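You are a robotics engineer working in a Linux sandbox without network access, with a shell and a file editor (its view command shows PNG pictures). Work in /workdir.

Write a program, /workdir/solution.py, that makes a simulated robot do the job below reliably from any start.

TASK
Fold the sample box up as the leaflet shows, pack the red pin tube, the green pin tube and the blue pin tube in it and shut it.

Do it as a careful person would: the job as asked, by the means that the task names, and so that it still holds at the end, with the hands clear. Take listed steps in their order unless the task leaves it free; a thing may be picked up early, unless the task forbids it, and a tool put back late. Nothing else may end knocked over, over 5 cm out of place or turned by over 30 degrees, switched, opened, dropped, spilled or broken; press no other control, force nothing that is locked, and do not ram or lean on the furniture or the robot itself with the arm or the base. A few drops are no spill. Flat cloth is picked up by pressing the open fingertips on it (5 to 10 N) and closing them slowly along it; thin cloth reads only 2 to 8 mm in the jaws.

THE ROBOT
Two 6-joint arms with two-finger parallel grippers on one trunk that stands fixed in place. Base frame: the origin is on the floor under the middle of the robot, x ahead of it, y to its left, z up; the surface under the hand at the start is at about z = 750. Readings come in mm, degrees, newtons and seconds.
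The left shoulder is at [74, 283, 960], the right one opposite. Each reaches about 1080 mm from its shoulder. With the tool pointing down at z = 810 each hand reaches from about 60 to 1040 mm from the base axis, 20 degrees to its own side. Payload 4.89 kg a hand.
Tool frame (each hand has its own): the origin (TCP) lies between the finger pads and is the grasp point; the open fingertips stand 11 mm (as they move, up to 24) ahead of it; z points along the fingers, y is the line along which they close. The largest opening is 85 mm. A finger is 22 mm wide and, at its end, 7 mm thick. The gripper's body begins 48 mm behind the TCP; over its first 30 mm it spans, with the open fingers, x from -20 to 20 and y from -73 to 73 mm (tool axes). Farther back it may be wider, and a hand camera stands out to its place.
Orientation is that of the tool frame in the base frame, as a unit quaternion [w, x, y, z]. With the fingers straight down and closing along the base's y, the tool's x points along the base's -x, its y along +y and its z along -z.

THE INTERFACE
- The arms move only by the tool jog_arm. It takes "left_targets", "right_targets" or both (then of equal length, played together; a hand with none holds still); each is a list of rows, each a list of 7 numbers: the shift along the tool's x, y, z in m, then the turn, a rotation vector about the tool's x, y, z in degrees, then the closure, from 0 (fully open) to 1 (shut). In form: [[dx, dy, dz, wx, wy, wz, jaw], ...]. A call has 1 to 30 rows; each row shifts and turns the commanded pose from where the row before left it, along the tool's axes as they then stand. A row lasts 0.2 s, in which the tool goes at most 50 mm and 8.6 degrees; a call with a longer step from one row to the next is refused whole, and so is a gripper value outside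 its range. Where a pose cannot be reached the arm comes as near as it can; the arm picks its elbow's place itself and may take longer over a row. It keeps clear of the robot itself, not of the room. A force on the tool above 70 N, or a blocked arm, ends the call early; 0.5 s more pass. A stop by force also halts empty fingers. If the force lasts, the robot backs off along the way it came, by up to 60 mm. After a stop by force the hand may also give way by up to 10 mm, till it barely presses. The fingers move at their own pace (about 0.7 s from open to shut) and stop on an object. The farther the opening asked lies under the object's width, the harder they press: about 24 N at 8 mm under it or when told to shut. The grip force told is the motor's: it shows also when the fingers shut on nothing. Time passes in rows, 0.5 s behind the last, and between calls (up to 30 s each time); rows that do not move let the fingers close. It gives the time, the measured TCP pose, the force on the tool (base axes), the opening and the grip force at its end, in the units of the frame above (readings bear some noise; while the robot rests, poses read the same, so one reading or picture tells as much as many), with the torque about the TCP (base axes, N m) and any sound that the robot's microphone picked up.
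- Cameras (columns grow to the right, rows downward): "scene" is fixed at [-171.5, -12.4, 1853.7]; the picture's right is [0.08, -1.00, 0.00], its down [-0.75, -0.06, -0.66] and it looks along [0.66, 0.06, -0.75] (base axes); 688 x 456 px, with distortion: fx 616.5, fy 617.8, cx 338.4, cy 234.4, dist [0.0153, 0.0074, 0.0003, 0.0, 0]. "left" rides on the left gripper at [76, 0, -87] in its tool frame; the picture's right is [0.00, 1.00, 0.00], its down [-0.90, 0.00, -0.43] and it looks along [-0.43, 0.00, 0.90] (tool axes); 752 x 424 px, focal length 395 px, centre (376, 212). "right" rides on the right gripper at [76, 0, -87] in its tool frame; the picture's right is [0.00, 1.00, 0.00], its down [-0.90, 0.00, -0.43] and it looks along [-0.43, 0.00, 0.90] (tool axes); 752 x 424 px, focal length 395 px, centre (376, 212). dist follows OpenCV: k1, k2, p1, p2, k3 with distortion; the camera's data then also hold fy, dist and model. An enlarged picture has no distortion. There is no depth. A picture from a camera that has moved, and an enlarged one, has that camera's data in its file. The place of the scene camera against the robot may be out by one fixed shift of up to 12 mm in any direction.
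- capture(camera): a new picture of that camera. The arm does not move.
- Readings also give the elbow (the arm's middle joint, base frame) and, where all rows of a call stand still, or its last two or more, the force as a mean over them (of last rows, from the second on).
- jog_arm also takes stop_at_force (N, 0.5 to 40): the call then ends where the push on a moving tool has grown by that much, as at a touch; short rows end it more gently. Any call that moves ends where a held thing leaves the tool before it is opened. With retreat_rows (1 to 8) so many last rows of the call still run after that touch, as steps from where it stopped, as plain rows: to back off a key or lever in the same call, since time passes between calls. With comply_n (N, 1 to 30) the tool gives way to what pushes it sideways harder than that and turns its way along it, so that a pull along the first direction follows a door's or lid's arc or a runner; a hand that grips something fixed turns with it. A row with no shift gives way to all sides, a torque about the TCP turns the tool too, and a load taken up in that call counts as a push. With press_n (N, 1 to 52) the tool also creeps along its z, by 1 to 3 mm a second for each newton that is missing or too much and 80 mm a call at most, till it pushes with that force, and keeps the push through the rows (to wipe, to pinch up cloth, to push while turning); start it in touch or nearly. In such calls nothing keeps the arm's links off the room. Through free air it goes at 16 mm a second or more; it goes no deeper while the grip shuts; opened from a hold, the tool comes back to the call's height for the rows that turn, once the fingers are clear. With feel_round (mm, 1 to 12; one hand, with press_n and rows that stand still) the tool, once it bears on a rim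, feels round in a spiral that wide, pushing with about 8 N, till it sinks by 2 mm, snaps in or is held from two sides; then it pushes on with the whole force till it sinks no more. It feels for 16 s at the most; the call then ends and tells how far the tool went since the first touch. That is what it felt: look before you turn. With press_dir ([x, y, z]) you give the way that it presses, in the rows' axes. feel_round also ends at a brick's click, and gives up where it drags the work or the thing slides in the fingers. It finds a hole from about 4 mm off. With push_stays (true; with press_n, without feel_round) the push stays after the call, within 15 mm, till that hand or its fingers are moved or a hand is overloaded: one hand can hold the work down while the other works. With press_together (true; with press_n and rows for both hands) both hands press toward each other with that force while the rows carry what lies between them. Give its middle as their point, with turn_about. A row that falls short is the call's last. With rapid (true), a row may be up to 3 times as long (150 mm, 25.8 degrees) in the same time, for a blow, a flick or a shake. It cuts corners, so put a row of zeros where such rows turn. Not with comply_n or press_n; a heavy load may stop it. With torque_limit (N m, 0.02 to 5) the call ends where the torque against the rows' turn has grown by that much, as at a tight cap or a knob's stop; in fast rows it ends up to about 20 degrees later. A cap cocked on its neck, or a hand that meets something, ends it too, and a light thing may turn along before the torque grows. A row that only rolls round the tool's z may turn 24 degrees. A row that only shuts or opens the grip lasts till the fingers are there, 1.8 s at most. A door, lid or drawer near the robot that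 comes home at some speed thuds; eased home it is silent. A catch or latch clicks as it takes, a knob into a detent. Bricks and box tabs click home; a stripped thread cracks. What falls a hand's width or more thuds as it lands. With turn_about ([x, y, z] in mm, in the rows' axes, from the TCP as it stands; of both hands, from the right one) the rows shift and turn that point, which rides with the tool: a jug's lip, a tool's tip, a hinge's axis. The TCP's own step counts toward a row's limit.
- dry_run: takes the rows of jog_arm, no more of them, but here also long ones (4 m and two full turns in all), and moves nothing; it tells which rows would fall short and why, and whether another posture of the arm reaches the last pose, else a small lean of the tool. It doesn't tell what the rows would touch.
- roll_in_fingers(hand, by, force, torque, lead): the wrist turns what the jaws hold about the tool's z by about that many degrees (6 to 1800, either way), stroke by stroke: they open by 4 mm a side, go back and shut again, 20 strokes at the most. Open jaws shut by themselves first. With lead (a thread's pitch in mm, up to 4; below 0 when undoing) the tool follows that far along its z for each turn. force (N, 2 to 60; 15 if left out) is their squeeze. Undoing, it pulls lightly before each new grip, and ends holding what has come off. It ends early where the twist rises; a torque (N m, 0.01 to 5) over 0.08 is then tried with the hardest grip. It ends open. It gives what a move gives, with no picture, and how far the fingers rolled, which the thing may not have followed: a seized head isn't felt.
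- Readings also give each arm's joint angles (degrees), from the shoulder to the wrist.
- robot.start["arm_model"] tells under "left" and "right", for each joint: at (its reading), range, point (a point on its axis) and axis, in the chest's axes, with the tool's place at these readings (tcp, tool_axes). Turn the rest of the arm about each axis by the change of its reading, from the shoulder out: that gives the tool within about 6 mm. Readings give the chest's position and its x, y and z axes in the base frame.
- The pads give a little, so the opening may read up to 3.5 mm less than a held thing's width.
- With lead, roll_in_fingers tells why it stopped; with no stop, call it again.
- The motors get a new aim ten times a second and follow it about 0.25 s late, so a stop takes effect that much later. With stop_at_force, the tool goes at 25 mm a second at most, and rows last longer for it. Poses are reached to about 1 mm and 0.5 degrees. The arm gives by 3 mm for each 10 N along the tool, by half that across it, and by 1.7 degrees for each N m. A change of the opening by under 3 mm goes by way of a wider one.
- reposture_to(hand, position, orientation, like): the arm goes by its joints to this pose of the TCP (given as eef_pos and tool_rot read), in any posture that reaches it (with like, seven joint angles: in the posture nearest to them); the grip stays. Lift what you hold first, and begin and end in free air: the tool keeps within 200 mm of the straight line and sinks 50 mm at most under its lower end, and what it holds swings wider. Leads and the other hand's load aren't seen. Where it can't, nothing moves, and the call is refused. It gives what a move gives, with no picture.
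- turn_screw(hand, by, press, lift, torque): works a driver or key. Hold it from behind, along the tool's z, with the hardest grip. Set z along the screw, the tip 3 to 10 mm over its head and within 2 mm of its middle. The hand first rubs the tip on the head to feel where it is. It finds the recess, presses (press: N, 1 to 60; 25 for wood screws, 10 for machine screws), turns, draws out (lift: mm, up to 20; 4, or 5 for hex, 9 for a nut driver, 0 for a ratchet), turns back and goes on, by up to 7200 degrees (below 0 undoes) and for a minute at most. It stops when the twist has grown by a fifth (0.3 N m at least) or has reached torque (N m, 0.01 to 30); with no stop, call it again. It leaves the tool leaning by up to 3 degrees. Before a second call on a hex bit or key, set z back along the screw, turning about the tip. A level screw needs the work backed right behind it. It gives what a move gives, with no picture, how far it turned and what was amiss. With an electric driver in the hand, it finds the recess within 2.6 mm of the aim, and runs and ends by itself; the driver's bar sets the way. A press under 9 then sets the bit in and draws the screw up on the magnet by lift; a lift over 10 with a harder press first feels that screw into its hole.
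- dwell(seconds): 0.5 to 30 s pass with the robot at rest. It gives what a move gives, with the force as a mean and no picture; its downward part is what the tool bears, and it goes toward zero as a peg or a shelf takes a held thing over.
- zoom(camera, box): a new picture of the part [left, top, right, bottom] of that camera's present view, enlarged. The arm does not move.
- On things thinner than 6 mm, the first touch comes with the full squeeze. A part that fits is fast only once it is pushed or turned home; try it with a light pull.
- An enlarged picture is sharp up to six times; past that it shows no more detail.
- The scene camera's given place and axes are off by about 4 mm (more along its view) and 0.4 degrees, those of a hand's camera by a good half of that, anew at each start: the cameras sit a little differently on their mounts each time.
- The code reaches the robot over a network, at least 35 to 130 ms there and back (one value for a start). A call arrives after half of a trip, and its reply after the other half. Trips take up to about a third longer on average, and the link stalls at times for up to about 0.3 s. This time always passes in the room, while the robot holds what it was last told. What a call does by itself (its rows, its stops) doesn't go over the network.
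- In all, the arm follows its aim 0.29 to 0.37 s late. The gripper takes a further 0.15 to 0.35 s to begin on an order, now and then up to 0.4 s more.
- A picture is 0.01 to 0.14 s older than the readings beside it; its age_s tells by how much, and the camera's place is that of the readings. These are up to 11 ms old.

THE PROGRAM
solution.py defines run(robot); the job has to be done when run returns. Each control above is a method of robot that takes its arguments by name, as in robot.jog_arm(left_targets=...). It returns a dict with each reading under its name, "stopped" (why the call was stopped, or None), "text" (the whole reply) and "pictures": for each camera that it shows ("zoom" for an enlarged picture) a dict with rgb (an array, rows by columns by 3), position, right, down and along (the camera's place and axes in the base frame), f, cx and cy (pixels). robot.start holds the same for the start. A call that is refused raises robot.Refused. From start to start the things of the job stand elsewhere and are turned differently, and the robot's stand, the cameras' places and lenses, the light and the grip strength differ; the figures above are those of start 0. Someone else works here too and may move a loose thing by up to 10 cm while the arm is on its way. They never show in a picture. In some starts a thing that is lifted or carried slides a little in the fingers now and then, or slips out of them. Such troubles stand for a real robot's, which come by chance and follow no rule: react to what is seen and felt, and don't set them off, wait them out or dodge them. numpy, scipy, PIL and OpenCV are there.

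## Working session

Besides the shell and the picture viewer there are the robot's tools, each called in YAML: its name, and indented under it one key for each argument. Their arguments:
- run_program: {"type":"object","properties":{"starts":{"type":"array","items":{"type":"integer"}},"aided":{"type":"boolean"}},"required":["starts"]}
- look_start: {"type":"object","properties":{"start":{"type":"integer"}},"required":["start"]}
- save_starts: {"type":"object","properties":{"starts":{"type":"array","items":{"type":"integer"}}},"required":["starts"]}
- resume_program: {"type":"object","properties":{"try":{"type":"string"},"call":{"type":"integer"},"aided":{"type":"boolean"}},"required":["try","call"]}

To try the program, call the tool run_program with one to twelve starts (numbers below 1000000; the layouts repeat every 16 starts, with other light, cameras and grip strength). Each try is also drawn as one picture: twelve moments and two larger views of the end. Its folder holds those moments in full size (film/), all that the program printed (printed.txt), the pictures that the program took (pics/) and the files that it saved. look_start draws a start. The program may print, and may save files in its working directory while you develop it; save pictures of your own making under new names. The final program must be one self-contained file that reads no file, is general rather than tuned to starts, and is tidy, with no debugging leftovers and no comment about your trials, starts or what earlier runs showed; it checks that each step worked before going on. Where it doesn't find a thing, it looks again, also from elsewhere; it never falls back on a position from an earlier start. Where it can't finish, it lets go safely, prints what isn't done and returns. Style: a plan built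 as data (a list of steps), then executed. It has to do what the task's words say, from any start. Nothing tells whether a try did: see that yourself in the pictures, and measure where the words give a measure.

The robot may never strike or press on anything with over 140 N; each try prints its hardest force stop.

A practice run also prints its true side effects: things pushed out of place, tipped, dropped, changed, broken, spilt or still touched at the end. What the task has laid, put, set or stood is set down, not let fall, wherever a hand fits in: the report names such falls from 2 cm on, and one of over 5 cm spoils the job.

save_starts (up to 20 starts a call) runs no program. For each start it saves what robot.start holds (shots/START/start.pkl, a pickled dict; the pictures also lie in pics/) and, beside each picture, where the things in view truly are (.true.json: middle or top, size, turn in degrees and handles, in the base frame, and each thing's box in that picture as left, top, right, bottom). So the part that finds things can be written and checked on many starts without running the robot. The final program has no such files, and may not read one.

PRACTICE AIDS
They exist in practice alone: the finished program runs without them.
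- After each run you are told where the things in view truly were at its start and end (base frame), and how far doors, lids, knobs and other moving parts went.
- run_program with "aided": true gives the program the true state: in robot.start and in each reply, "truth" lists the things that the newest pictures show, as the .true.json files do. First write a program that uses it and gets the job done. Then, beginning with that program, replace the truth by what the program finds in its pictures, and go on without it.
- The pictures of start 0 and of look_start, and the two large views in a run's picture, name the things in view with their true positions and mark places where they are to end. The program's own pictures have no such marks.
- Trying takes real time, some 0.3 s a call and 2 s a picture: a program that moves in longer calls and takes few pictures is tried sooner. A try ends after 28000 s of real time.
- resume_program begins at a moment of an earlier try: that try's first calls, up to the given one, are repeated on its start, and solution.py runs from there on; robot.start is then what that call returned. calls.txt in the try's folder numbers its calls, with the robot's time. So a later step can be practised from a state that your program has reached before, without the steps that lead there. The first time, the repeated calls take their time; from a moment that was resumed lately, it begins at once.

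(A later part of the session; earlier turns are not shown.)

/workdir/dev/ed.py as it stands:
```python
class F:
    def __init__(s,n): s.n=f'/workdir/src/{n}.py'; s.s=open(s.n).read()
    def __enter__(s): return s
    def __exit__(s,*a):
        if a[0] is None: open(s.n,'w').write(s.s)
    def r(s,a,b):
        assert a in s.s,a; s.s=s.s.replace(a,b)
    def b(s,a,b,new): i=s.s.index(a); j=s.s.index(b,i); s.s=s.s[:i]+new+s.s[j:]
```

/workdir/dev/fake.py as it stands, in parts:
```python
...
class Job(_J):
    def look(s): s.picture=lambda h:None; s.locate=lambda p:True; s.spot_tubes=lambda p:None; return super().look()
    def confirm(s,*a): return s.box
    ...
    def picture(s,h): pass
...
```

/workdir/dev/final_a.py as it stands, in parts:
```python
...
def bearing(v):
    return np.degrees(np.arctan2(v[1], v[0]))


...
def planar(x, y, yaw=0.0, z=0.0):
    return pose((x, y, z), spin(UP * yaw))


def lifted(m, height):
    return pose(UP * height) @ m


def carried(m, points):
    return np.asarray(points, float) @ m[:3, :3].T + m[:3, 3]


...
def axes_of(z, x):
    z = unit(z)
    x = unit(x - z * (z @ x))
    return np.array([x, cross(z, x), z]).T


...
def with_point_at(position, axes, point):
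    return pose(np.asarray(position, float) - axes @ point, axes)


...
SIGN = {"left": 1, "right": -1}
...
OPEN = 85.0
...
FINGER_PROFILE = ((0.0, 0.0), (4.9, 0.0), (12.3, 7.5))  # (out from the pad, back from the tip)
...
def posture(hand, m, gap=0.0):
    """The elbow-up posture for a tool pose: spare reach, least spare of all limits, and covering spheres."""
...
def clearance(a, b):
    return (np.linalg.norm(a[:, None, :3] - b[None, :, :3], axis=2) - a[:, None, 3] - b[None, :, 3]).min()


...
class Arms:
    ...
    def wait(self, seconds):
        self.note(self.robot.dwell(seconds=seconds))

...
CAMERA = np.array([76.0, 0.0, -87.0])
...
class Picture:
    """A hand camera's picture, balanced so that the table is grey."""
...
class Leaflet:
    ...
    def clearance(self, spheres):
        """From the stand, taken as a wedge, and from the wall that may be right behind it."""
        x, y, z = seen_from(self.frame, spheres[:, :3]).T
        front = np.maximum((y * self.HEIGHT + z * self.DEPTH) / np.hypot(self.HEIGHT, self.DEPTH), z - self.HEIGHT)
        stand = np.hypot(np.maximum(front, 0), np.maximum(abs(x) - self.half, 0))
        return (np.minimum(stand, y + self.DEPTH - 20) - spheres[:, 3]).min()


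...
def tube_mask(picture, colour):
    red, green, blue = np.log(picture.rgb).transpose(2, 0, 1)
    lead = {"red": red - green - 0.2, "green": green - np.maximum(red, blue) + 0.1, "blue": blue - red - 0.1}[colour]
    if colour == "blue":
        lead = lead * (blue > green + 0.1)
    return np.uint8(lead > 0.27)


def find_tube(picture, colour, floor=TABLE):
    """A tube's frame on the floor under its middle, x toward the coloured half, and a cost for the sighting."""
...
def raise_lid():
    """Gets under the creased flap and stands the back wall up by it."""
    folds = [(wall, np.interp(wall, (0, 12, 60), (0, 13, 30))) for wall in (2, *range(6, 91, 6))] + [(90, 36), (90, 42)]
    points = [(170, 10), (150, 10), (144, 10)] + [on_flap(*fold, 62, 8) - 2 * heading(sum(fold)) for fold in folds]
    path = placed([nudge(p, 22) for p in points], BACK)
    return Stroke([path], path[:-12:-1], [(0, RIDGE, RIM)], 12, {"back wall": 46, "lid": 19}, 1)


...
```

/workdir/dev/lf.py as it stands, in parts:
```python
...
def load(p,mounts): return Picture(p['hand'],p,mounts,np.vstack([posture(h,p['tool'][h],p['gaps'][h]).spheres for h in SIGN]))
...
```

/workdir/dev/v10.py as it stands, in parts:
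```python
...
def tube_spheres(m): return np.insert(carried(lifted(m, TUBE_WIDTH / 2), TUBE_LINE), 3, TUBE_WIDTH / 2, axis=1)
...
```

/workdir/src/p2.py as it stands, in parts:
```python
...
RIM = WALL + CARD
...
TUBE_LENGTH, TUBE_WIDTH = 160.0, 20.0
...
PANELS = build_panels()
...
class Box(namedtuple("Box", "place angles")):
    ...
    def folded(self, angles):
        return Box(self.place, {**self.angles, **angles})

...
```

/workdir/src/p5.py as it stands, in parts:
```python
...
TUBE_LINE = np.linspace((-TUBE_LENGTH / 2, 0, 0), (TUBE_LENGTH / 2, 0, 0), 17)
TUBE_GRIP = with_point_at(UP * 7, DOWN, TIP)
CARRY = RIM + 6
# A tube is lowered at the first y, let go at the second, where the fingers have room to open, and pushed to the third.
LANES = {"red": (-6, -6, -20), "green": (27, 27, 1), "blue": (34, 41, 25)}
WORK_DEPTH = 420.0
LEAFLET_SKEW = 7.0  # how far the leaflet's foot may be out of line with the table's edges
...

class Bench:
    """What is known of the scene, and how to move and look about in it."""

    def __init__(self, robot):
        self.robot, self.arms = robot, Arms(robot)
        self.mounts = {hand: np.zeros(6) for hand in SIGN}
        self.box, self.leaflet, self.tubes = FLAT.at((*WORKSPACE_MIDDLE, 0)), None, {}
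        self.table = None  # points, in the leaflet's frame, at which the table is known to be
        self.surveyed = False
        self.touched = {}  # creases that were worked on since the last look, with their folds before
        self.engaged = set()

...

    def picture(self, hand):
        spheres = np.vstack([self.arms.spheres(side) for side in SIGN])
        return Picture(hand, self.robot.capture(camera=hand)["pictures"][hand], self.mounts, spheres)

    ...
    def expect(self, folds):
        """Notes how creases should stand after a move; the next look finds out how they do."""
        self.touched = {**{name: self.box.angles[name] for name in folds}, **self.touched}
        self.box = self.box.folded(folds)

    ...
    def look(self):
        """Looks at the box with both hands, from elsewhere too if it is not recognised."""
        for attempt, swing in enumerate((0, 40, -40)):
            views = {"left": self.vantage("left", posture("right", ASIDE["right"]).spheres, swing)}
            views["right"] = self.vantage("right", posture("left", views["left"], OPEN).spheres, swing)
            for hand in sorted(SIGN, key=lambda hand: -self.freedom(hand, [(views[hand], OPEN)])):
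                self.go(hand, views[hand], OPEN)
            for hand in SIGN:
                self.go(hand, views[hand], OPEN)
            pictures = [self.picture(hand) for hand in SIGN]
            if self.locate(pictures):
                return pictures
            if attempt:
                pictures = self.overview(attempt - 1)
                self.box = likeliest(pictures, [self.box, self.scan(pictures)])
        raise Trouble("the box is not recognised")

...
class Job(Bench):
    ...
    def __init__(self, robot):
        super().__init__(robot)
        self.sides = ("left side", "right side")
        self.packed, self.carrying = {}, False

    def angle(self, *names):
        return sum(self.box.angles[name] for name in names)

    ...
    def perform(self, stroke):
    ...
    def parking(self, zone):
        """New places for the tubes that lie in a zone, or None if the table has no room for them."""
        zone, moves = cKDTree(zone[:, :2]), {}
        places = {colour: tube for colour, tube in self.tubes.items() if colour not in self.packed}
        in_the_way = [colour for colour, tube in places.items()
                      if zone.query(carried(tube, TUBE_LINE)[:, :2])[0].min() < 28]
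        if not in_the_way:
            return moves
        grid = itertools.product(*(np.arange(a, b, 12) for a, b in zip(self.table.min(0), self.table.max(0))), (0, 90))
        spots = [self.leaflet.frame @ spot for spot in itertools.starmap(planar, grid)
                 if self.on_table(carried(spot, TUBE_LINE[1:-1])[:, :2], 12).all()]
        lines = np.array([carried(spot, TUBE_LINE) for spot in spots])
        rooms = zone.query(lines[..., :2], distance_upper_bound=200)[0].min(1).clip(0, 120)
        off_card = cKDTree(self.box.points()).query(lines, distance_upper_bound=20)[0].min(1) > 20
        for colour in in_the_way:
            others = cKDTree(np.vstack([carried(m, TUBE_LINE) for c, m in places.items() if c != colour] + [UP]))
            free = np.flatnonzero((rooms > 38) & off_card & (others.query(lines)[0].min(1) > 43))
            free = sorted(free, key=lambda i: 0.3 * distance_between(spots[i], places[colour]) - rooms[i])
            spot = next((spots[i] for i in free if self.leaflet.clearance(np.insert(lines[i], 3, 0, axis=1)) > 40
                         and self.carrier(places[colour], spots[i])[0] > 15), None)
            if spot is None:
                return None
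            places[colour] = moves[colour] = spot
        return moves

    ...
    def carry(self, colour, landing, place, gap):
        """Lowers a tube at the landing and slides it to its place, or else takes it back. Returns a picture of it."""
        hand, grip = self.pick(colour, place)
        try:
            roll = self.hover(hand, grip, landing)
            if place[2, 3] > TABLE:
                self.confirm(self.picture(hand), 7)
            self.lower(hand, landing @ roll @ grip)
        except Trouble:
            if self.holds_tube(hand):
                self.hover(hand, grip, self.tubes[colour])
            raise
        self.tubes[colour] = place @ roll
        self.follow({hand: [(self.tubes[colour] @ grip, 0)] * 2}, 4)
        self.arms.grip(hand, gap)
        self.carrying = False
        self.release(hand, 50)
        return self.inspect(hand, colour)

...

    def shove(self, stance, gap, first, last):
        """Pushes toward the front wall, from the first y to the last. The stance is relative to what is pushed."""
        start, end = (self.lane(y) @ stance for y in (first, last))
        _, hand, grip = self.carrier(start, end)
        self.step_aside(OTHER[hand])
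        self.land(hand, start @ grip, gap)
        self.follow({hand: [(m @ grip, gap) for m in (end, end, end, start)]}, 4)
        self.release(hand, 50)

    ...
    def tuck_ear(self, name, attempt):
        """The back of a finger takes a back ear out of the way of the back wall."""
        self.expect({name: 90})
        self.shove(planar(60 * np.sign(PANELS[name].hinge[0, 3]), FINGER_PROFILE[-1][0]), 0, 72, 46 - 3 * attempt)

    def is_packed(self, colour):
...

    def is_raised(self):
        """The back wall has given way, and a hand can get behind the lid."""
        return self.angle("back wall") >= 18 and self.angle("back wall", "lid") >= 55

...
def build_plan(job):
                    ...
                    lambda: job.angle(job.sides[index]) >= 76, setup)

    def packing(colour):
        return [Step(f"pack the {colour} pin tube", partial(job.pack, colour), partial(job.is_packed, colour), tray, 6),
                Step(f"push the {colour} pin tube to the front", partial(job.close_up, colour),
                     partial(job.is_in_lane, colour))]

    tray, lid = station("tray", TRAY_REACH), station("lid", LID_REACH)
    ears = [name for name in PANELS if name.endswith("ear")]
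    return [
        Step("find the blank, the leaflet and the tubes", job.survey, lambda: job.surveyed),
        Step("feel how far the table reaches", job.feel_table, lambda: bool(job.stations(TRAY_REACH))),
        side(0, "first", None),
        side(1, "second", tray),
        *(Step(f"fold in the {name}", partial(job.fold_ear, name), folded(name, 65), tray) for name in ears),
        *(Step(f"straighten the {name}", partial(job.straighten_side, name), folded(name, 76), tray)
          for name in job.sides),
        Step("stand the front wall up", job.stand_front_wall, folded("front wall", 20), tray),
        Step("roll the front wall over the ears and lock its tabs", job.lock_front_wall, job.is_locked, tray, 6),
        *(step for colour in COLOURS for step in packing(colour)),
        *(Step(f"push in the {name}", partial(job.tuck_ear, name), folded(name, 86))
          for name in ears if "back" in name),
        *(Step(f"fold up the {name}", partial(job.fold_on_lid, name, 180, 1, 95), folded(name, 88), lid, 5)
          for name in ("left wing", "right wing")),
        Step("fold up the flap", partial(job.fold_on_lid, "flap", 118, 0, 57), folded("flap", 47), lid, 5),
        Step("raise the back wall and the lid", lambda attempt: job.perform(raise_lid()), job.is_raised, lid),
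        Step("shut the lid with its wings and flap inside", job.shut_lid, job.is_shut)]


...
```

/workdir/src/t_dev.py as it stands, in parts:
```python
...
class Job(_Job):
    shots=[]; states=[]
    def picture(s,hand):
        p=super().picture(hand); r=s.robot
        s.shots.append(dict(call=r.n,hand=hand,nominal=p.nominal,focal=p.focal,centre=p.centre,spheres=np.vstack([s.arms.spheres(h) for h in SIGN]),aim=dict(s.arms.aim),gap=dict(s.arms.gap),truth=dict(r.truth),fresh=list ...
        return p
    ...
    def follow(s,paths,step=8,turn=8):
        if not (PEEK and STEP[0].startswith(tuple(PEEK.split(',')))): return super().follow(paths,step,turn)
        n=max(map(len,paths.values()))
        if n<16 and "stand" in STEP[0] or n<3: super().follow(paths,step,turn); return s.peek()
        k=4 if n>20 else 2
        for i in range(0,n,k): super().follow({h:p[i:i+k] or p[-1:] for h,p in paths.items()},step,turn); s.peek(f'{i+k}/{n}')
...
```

```bash
cd /workdir/dev; cat > a.py <<'E'
exec(open('ed.py').read())
with F('p5') as f:
    f.r('"blue": (34, 41, 25)}','"blue": (34, 38, 23)}')
    f.r('''CARRY = RIM + 6
''','''CARRY = RIM + 6
EARS = [name for name in PANELS if name.endswith("ear")]
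BACK_EARS = [name for name in EARS if "back" in name]
''')
    f.r('''class Bench:
''','''def tube_spheres(tube):
    return np.insert(carried(lifted(tube, TUBE_WIDTH / 2), TUBE_LINE), 3, 0.65 * TUBE_WIDTH, axis=1)


class Bench:
''')
    f.r('''        self.table = None  #''','''        self.packed = {}  # the tubes that lie in the box, in its frame
        self.table = None  #''')
    f.r('''        self.packed, self.carrying = {}, False
''','''        self.carrying = False
''')
    f.r('''    def picture(self, hand):
        spheres = np.vstack([self.arms.spheres(side) for side in SIGN])
''','''    def picture(self, hand, masked=()):
        spheres = np.vstack([*map(self.arms.spheres, SIGN), *masked])
''')
    f.r('''            pictures = [self.picture(hand) for hand in SIGN]
            if self.locate''','''            contents = [tube_spheres(self.box.frame @ tube) for tube in self.packed.values()]
            pictures = [self.picture(hand, contents) for hand in SIGN]
            if self.locate''')
    f.r('self.leaflet.clearance(np.insert(lines[i], 3, 0, axis=1)) > 40','self.leaflet.clearance(tube_spheres(spots[i])) > 32')
    f.r('''    def shove(self, stance, gap, first, last):''','''    def shove(self, stance, gap, first, last, dwell=0.5):''')
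    f.r('''        self.follow({hand: [(m @ grip, gap) for m in (end, end, end, start)]}, 4)
''','''        self.follow({hand: [(end @ grip, gap)]}, 4)
        self.arms.wait(dwell)
        self.follow({hand: [(start @ grip, gap)]}, 4)
''')
    f.r('''        self.expect({name: 90})
        self.shove(planar(60 * np.sign(PANELS[name].hinge[0, 3]), FINGER_PROFILE[-1][0]), 0, 72, 46 - 3 * attempt)
''','''        stance = planar(60 * np.sign(PANELS[name].hinge[0, 3]), FINGER_PROFILE[-1][0], z=4)
        self.expect({name: 94})
        self.shove(stance, 0, 72, 43 - 2 * attempt, 5 + 5 * attempt)
''')
    f.r('''    def is_raised(self):
''','''    def lift_lid(self, attempt):
        """An ear that reaches over the back wall holds it down, so the ears are pushed in before another attempt."""
        if attempt and self.angle("back wall") < 12:
            for name in BACK_EARS:
                self.tuck_ear(name, attempt)
        self.perform(raise_lid())

    def is_raised(self):
''')
    f.r('''    ears = [name for name in PANELS if name.endswith("ear")]
''','')
    f.r('''tray) for name in ears),''','''tray) for name in EARS),''')
    f.r('''folded(name, 86))
          for name in ears if "back" in name),''','''folded(name, 88)) for name in BACK_EARS),''')
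    f.r('lambda attempt: job.perform(raise_lid()), job.is_raised','job.lift_lid, job.is_raised')
s=open('../src/t_dev.py').read()
s=s.replace("def picture(s,hand):\n        p=super().picture(hand)","def picture(s,hand,masked=()):\n        p=super().picture(hand,masked)").replace("spheres=np.vstack([s.arms.spheres(h) for h in SIGN])","spheres=np.vstack([s.arms.spheres(h) for h in SIGN]+list(masked))")
open('../src/t_dev.py','w').write(s)
s=open('fake.py').read().replace("s.picture=lambda h:None","s.picture=lambda h,m=0:None"); open('fake.py','w').write(s)
E
python3 a.py; ls ../runs/063_start113/pics/*.png | xargs -n1 basename | sort -n | sed -n 14,48p | tr '\n' ' '
```

```text
063_left.png 064_right.png 070_left.png 096_left.png 097_right.png 103_right.png 109_left.png 110_right.png 116_right.png 121_left.png 122_right.png 128_right.png 134_left.png 135_right.png 151_left.png 152_right.png 158_right.png 177_right.png 180_right.png 186_left.png 187_right.png 192_right.png 198_left.png 199_right.png 204_right.png 209_left.png 210_right.png 224_left.png 225_right.png 231_right.png 247_right.png 255_left.png 256_right.png 273_left.png 274_right.png 
```

```bash
cd /workdir/dev; python3 -c "
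import cv2,numpy as np
L=lambda n:cv2.putText(cv2.imread('/workdir/runs/063_start113/pics/'+n+'.png'),n,(3,14),0,.5,(0,255,255))
cv2.imwrite('v.png',cv2.resize(np.vstack([np.hstack([L('103_right'),L('158_right')]),np.hstack([L('177_right'),L('180_right')])]),None,fx=.85,fy=.85,interpolation=cv2.INTER_AREA))"
```

```text
(no output)
```

View /workdir/dev/v.png

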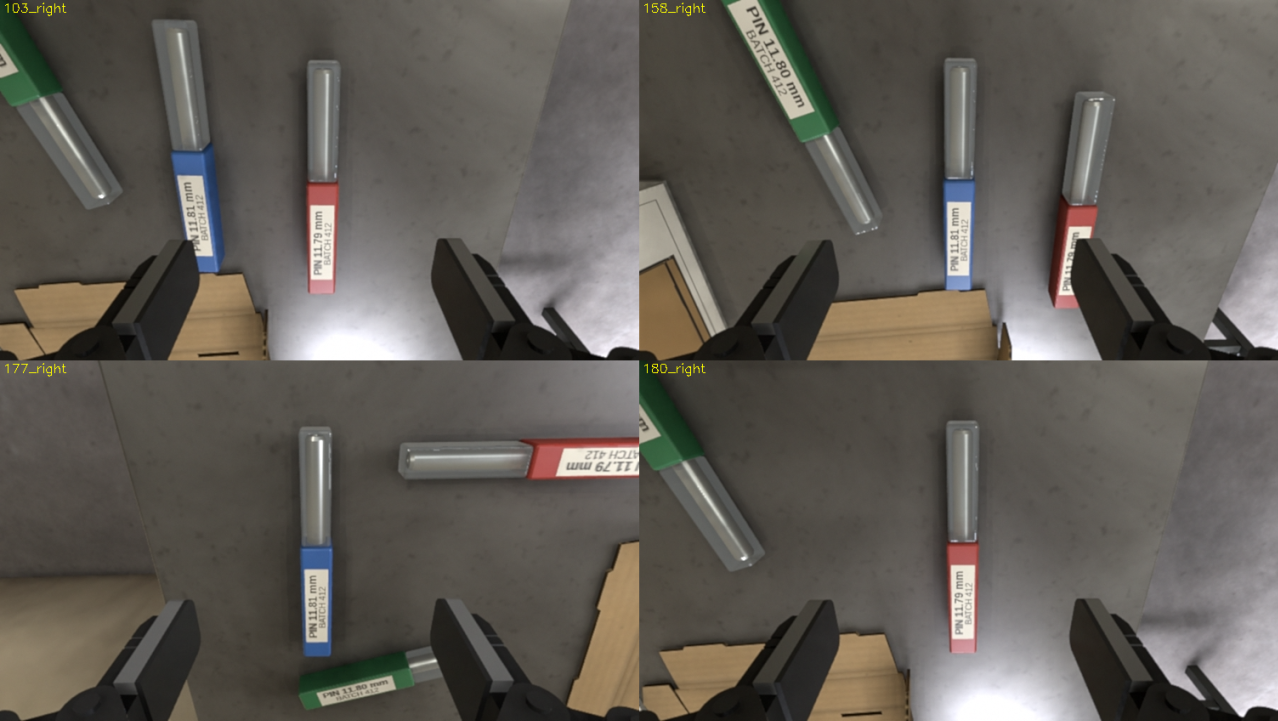

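```bash
cd /workdir/dev; cat >> data.py <<'E'
def raw(f):
    import json
    j=json.load(open(f[:-3]+'json')); h='left' if 'left' in f else 'right'; j['rgb']=cv2.imread(f)[...,::-1]
    cam=axes_of(j['along'],np.array(j['right'])); tool=cam@np.array([[0,1,0],[-.903,0,-.43],[-.43,0,.903]]); m=with_point_at(j['position'],tool,CAMERA)
    return Picture(h,j,{h:np.zeros(6)},posture(h,m,OPEN).spheres)
E
cat > a.py <<'E'
exec(open('data.py').read())
ims=[]
for n in ('103','116','180','192','231'):
    p=raw(f'/workdir/runs/063_start113/pics/{n}_right.png'); s=find_tube(p,'red'); print(n,s and (s[0][:3,3],bearing(s[0][:2,0]),s[1]))
    m=tube_mask(p,'red')[190:360,340:420]; c=np.clip(p.rgb[190:360,340:420,::-1],0,255).astype(np.uint8)
    ims.append(np.hstack([c,np.dstack([m*255]*3)]))
    if n=='103':
        for v in (220,230,260,300,320,335,340,350): print(v,p.rgb[v,366],p.rgb[v,378],p.rgb[v,340])
        print('card',p.rgb[380,270])
cv2.imwrite('v.png',cv2.resize(np.hstack(ims),None,fx=1.6,fy=1.6))
E
python3 a.py
```

```text
103 None
220 [172.4  89.5  85.6] [173.6  91.4  87.6] [86.7 83.7 81.2]
230 [177.   96.6  94.7] [177.6  97.5  97. ] [89.9 87.1 85.3]
260 [241.2 230.8 219.5] [202.3 202.3 192.2] [100.   97.5  95.6]
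300 [243.7 229.6 220.5] [177.9 179.1 172.8] [114.3 112.7 113.6]
320 [246.9 233.6 226.3] [239.8 240.7 231.6] [121.4 121.1 122.9]
335 [209.9 148.7 155.9] [210.2 154.3 162.5] [129.3 129.5 131.4]
340 [210.9 153.  159.8] [210.9 158.6 167.5] [131.6 132.2 134.3]
350 [163.5 166.7 172.3] [168.1 170.4 177.3] [135.1 135.5 138.5]
card [148.5 127.   94.6]
116 None
180 None
192 None
231 (array([547.5,  13. , 750. ]), np.float64(44.89582093213935), np.float64(1.8055466067799282))
```

View /workdir/dev/v.png

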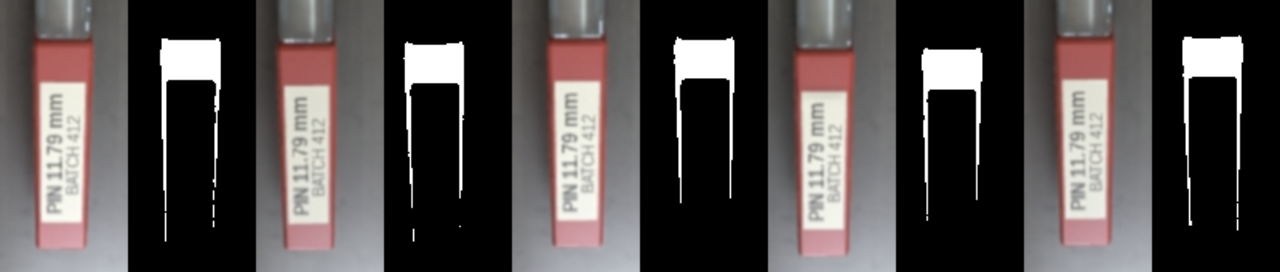

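```bash
cd /workdir; ls; ls dev; wc -l src/*; cat src/p1.py
```

```text
dev
pics
runs
shots
solution.py
src
start0
a.py
a.txt
b.txt
boxm.py
c1.py
c2.py
c3.py
c4.py
c5.py
c6.py
cam.py
data.py
e1.py
e10.py
e11.py
e12.py
e13.py
e14.py
e15.py
e2.py
e3.py
e4.py
e5.py
e6.py
e7.py
e8.py
e9.py
ed.py
f
fake.py
final_a.py
fk
g1.py
kin.py
l
lay.py
leaflets.pkl
lf.py
lib0.py
mg.py
mk
s
sc0.png
sc1.png
sc2.png
sc3.png
show.py
sm
top.py
tr.py
un.py
v.png
v1.py
v10.py
v2.py
v3.py
v4.py
v5.py
v6.py
v7.py
v8.py
v9.py
w.png
x1.py
x2.py
x3.py
x4.py
  297 src/p1.py
  120 src/p2.py
  306 src/p3.py
  192 src/p4.py
  807 src/p5.py
   42 src/t_collect.py
   88 src/t_dev.py
 1852 total
"""Fold the sample box, pack the three pin tubes in it and shut it.

Lengths are in mm, angles in degrees and poses are 4 x 4 matrices. A path is a
list of (tool pose, finger gap) pairs. The box frame has its origin on the table
under the middle of the base, x along the long side and y toward the lid.
"""
import itertools
import re
from collections import namedtuple
from contextlib import suppress
from functools import partial

import cv2
import numpy as np
from scipy.optimize import least_squares
from scipy.spatial import cKDTree
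from scipy.spatial.transform import Rotation

TABLE = 750.0
UP = np.array([0.0, 0.0, 1.0])
X_AXIS = np.array([1.0, 0.0, 0.0])
Y_AXIS = np.array([0.0, 1.0, 0.0])


class Trouble(Exception):
    """A step cannot go on as planned."""


# ---------------------------------------------------------------- geometry

def unit(v):
    return np.asarray(v, float) / np.linalg.norm(v)


def cross(a, b):
    return np.array([a[1] * b[2] - a[2] * b[1], a[2] * b[0] - a[0] * b[2], a[0] * b[1] - a[1] * b[0]])


def heading(angle):
    return np.array([np.cos(np.radians(angle)), np.sin(np.radians(angle))])


def bearing(v):
    return np.degrees(np.arctan2(v[1], v[0]))


def wrap(angle):
    return (angle + 180) % 360 - 180


def spin(vector):
    return cv2.Rodrigues(np.radians(np.asarray(vector, float)))[0]


def turn_between(a, b):
    return Rotation.from_matrix(a[:3, :3].T @ b[:3, :3]).as_rotvec(degrees=True)


def pose(position=(0, 0, 0), axes=np.eye(3)):
    m = np.eye(4)
    m[:3, :3], m[:3, 3] = axes, position
    return m


def planar(x, y, yaw=0.0, z=0.0):
    return pose((x, y, z), spin(UP * yaw))


def lifted(m, height):
    return pose(UP * height) @ m


def carried(m, points):
    return np.asarray(points, float) @ m[:3, :3].T + m[:3, 3]


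def seen_from(m, points):
    return (np.asarray(points, float) - m[:3, 3]) @ m[:3, :3]


def axes_of(z, x):
    z = unit(z)
    x = unit(x - z * (z @ x))
    return np.array([x, cross(z, x), z]).T


def leaning(azimuth, tilt):
    """Tool z when the wrist leans toward the azimuth."""
    cos, sin = heading(tilt)
    return -np.array([*(heading(azimuth) * sin), cos])


def with_point_at(position, axes, point):
    return pose(np.asarray(position, float) - axes @ point, axes)


ROLLS = np.array([np.eye(4), planar(0, 0, 180)])


def placed(path, frame, roll=ROLLS[0]):
    return [(frame @ m @ roll, gap) for m, gap in path]


def some(items, count):
    return [items[i] for i in np.unique(np.linspace(0, len(items) - 1, count).round().astype(int))]


# ---------------------------------------------------------------- the robot's shape

SIGN = {"left": 1, "right": -1}
OTHER = {"left": "right", "right": "left"}
SHOULDER = {hand: np.array([60.0, 420.0 * s, 960.0]) for hand, s in SIGN.items()}
UPPER_ARM, FOREARM, WRIST_OFFSET, WRIST_LINK, HAND_LENGTH = 425.0, 392.0, 134.0, 100.0, 242.0
OPEN = 85.0
GAP_STEP = 4.0  # the fingers make smaller changes by way of a wider opening
FINGER_HALF_WIDTH = 11.0
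FINGER_PROFILE = ((0.0, 0.0), (4.9, 0.0), (12.3, 7.5))  # (out from the pad, back from the tip)
ASIDE = {hand: pose((430, 400 * s, 1080), axes_of(-UP, -X_AXIS)) for hand, s in SIGN.items()}

Posture = namedtuple("Posture", "reach margin roll link spheres")


def tip_length(gap):
    """How far the fingertips stand ahead of the TCP."""
    return np.sqrt(57.1 ** 2 - (gap / 2 - 6) ** 2) - 33.0


TIP = np.array([0.0, 0.0, tip_length(0)])
TIP_CORNERS = np.array([(x * half, y * out, -back) for x in (-1, 1) for y in (-1, 1)
                        for half, (out, back) in zip((FINGER_HALF_WIDTH, 7), FINGER_PROFILE[1:])])


def hand_spheres(gap):
    tip, half = tip_length(gap), gap / 2
    finger = np.array([(0, half + 3, tip - 9, 11), (0, half + 5, tip - 28, 13), (0, half + 17, tip - 46, 17),
                       (0, 0.3 * gap + 36, tip - 67, 18), (0, 0.12 * gap + 52, -62 - 0.28 * gap, 17),
                       (0, 20, -85, 25)])
    body = [(0, 0, -62, 25), (0, 0, -120, 41), (0, 0, -160, 41), (0, 0, -200, 42), (0, 0, -242, 48),
            (0, 0, -270, 42), (-40, 0, -100, 25), (82, 0, -98, 24), (55, 0, -110, 12)]
    return np.vstack([finger, finger * (1, -1, 1, 1), body])


def posture(hand, m, gap=0.0):
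    """The elbow-up posture for a tool pose: spare reach, least spare of all limits, and covering spheres."""
    s, z, shoulder = SIGN[hand], m[:3, 2], SHOULDER[hand]
    wrist = m[:3, 3] - HAND_LENGTH * z
    span = (wrist - shoulder)[:2]
    skew = np.degrees(np.arcsin(min(1.0, WRIST_OFFSET / np.hypot(*span))))
    ahead = np.array([*heading(bearing(span) + s * skew), 0])
    across = cross(UP, ahead)
    link = unit(cross(z, across))
    knuckle = wrist - WRIST_LINK * link
    end = knuckle + s * WRIST_OFFSET * across
    length = np.linalg.norm(end - shoulder)
    along = min(UPPER_ARM, (length ** 2 + UPPER_ARM ** 2 - FOREARM ** 2) / (2 * length))
    line = (end - shoulder) / length
    elbow = shoulder + along * line + np.sqrt(max(0.0, UPPER_ARM ** 2 - along ** 2)) * cross(line, across)
    roll = bearing((-link @ m[:3, 0], link @ m[:3, 1]))
    reach = min(UPPER_ARM + FOREARM - 5 - length, length - 150)
    margin = min(reach, 175 - abs(roll), 78 - abs(np.degrees(np.arcsin(z @ across))))
    arm = [((knuckle + wrist) / 2, 42), (knuckle, 48), (knuckle - 25 * s * across, 42), ((knuckle + end) / 2, 42),
           (end, 48), (elbow, 62), (elbow - 138 * s * across, 65)]
    arm += [(elbow + (end - elbow) * k / 7, 42) for k in range(1, 7)]
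    spheres = hand_spheres(gap)
    spheres[:, :3] = carried(m, spheres[:, :3])
    return Posture(reach, margin, roll, link, np.vstack([spheres, [(*p, r) for p, r in arm]]))


def clearance(a, b):
    return (np.linalg.norm(a[:, None, :3] - b[None, :, :3], axis=2) - a[:, None, 3] - b[None, :, 3]).min()


def hand_distance(m, points):
    """Least distance from a shut hand, taken as rounded slabs, to the points."""
    if len(points) == 0:
        return np.inf
    slabs = np.array([  # x range, two (|y|, z) ends, radius
        (-11, 11, 3, 21, 3, -11, 3), (-7, 7, 8, 13, 8, -16, 4.8), (-14.5, 14.5, 7, -20, 26, -25, 7),
        (-17.5, 17.5, 26, -25, 54, -60, 7), (-19.5, 19.5, 9, -30, 13, -76, 6), (-12, 12, 0, -66, 15, -85, 22),
        (-10, 10, 30, -80, 54, -60, 8), (-37.5, 37.5, 0, -135, 0, -260, 37.5), (-30, 30, 0, -108, 30, -108, 8),
        (-53, -28, 0, -96, 0, -104, 18), (63, 100, 0, -95, 0, -100, 17)])
    local = seen_from(m, points)
    offset = np.c_[abs(local[:, 1]), local[:, 2]][:, None] - slabs[:, 2:4]
    run = slabs[:, 4:6] - slabs[:, 2:4]
    share = np.clip((offset * run).sum(-1) / (run * run).sum(-1), 0, 1)
    radial = np.linalg.norm(offset - share[..., None] * run, axis=-1) - slabs[:, 6]
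    axial = np.maximum(slabs[:, 0] - local[:, :1], local[:, :1] - slabs[:, 1])
    return np.hypot(np.maximum(radial, 0), np.maximum(axial, 0)).min()


def glide(hand, a, b):
    """Poses on the straight line from a to b that roll the way the wrist's range allows."""
    first, last = posture(hand, a).roll, posture(hand, b).roll
    count = int(max(abs(last - first) / 15, np.linalg.norm(a[:3, 3] - b[:3, 3]) / 75)) + 1
    poses = []
    for share in np.arange(1, count) / count:
        position, z = a[:3, 3] + (b - a)[:3, 3] * share, unit(a[:3, 2] + (b - a)[:3, 2] * share)
        link = posture(hand, pose(position, axes_of(z, X_AXIS))).link
        poses.append(pose(position, axes_of(z, -link)) @ planar(0, 0, first + (last - first) * share))
    return poses + [b]


def jog_row(a, b, gap):
    closure = np.clip(1 - GAP_STEP * round(gap / GAP_STEP) / OPEN, 0, 1)
    return [float(v) for v in (*seen_from(a, b[:3, 3]) / 1000, *turn_between(a, b), closure)]


class Arms:
    """Turns paths into jog rows and keeps track of the commanded poses."""

    def __init__(self, robot):
        self.robot = robot
        self.reading = robot.dwell(seconds=0.5)
        self.aim = {hand: self.measured(hand) for hand in SIGN}
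        self.gap = {hand: float(np.clip(self.opening(hand), 0, OPEN)) for hand in SIGN}
        self.clicks = 0

    def measured(self, hand):
        w, x, y, z = self.reading[hand + "_tool_rot"]
        return pose(self.reading[hand + "_eef_pos"], Rotation.from_quat([x, y, z, w]).as_matrix())

    def opening(self, hand):
        return self.reading[hand + "_finger_gap"]

    def force(self, hand):
        return np.array(self.reading[hand + "_force"])

    def spheres(self, hand):
        return posture(hand, self.aim[hand], self.gap[hand]).spheres

    def note(self, reading):
        self.reading = reading
        self.clicks += sum(line.count("click") for line in reading["text"].splitlines() if line.startswith("heard"))

    def wait(self, seconds):
        self.note(self.robot.dwell(seconds=seconds))

    def grip(self, hand, gap):
        self.move({hand: [(self.aim[hand], gap)] * 3})

    def shift(self, hand, by, step=8):
        self.move({hand: [(pose(by) @ self.aim[hand], self.gap[hand])] * 2}, step)

    def settle(self, hand):
        """In free air, drop the error that has built up between the aim and the true pose."""
        here = self.measured(hand)
        if np.linalg.norm(turn_between(here, self.aim[hand])) < 0.6:
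            here[:3, :3] = self.aim[hand][:3, :3]
        self.aim[hand] = here

    def would_meet(self, hand, path):
        """Whether the robot finds its other arm in the way of a path."""
        path = some(path, 30)
        rows = [jog_row(a, *b) for a, b in zip([self.aim[hand]] + [m for m, _ in path], path)]
        return "other arm" in self.robot.dry_run(**{hand + "_targets": rows})["text"]

    def subdivided(self, paths, step, turn):
        now = {hand: (self.aim[hand], self.gap[hand]) for hand in paths}
        rows = []
        for i in range(max(map(len, paths.values()))):
            goal = {hand: path[min(i, len(path) - 1)] for hand, path in paths.items()}
            legs = {hand: ((goal[hand][0] - m)[:3, 3], turn_between(m, goal[hand][0]), goal[hand][1] - gap)
                    for hand, (m, gap) in now.items()}
            count = 1 + int(max(max(np.linalg.norm(shift) / step, np.linalg.norm(twist) / turn)
                                for shift, twist, _ in legs.values()))
            for share in np.arange(1, count + 1) / count:
                rows.append({hand: (pose(shift * share) @ now[hand][0] @ pose(axes=spin(twist * share)),
                                    now[hand][1] + widen * share) for hand, (shift, twist, widen) in legs.items()})
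            now = goal
        return rows

    def move(self, paths, step=40, turn=8, carrying=False, **options):
        """Plays the hands' paths together. Returns whether they were followed to the end.

        Card that slides out from between the fingers stops the robot; unless carrying, the paths then go on.
        """
        rows = self.subdivided(paths, step, turn)
        while rows:
            targets = {hand + "_targets": [] for hand in rows[0]}
            for row in rows[:30]:
                for hand, (m, gap) in row.items():
                    targets[hand + "_targets"].append(jog_row(self.aim[hand], m, gap))
                    self.aim[hand], self.gap[hand] = m, gap
            self.note(self.robot.jog_arm(**targets, **options))
            why = self.reading["stopped"]
            if not why:
                rows = rows[30:]
                continue
            idle = {hand: (self.aim[hand], self.gap[hand]) for hand in SIGN}
            self.aim = {hand: self.measured(hand) for hand in SIGN}
            if carrying or "left the tool" not in why:
                return False
            rest = rows[int((re.findall(r"row (\d+)", why) or [30])[0]):] or rows[-1:]
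            rows = self.subdivided({hand: [row.get(hand, idle[hand]) for row in rest] for hand in SIGN}, step, turn)
        return True
```

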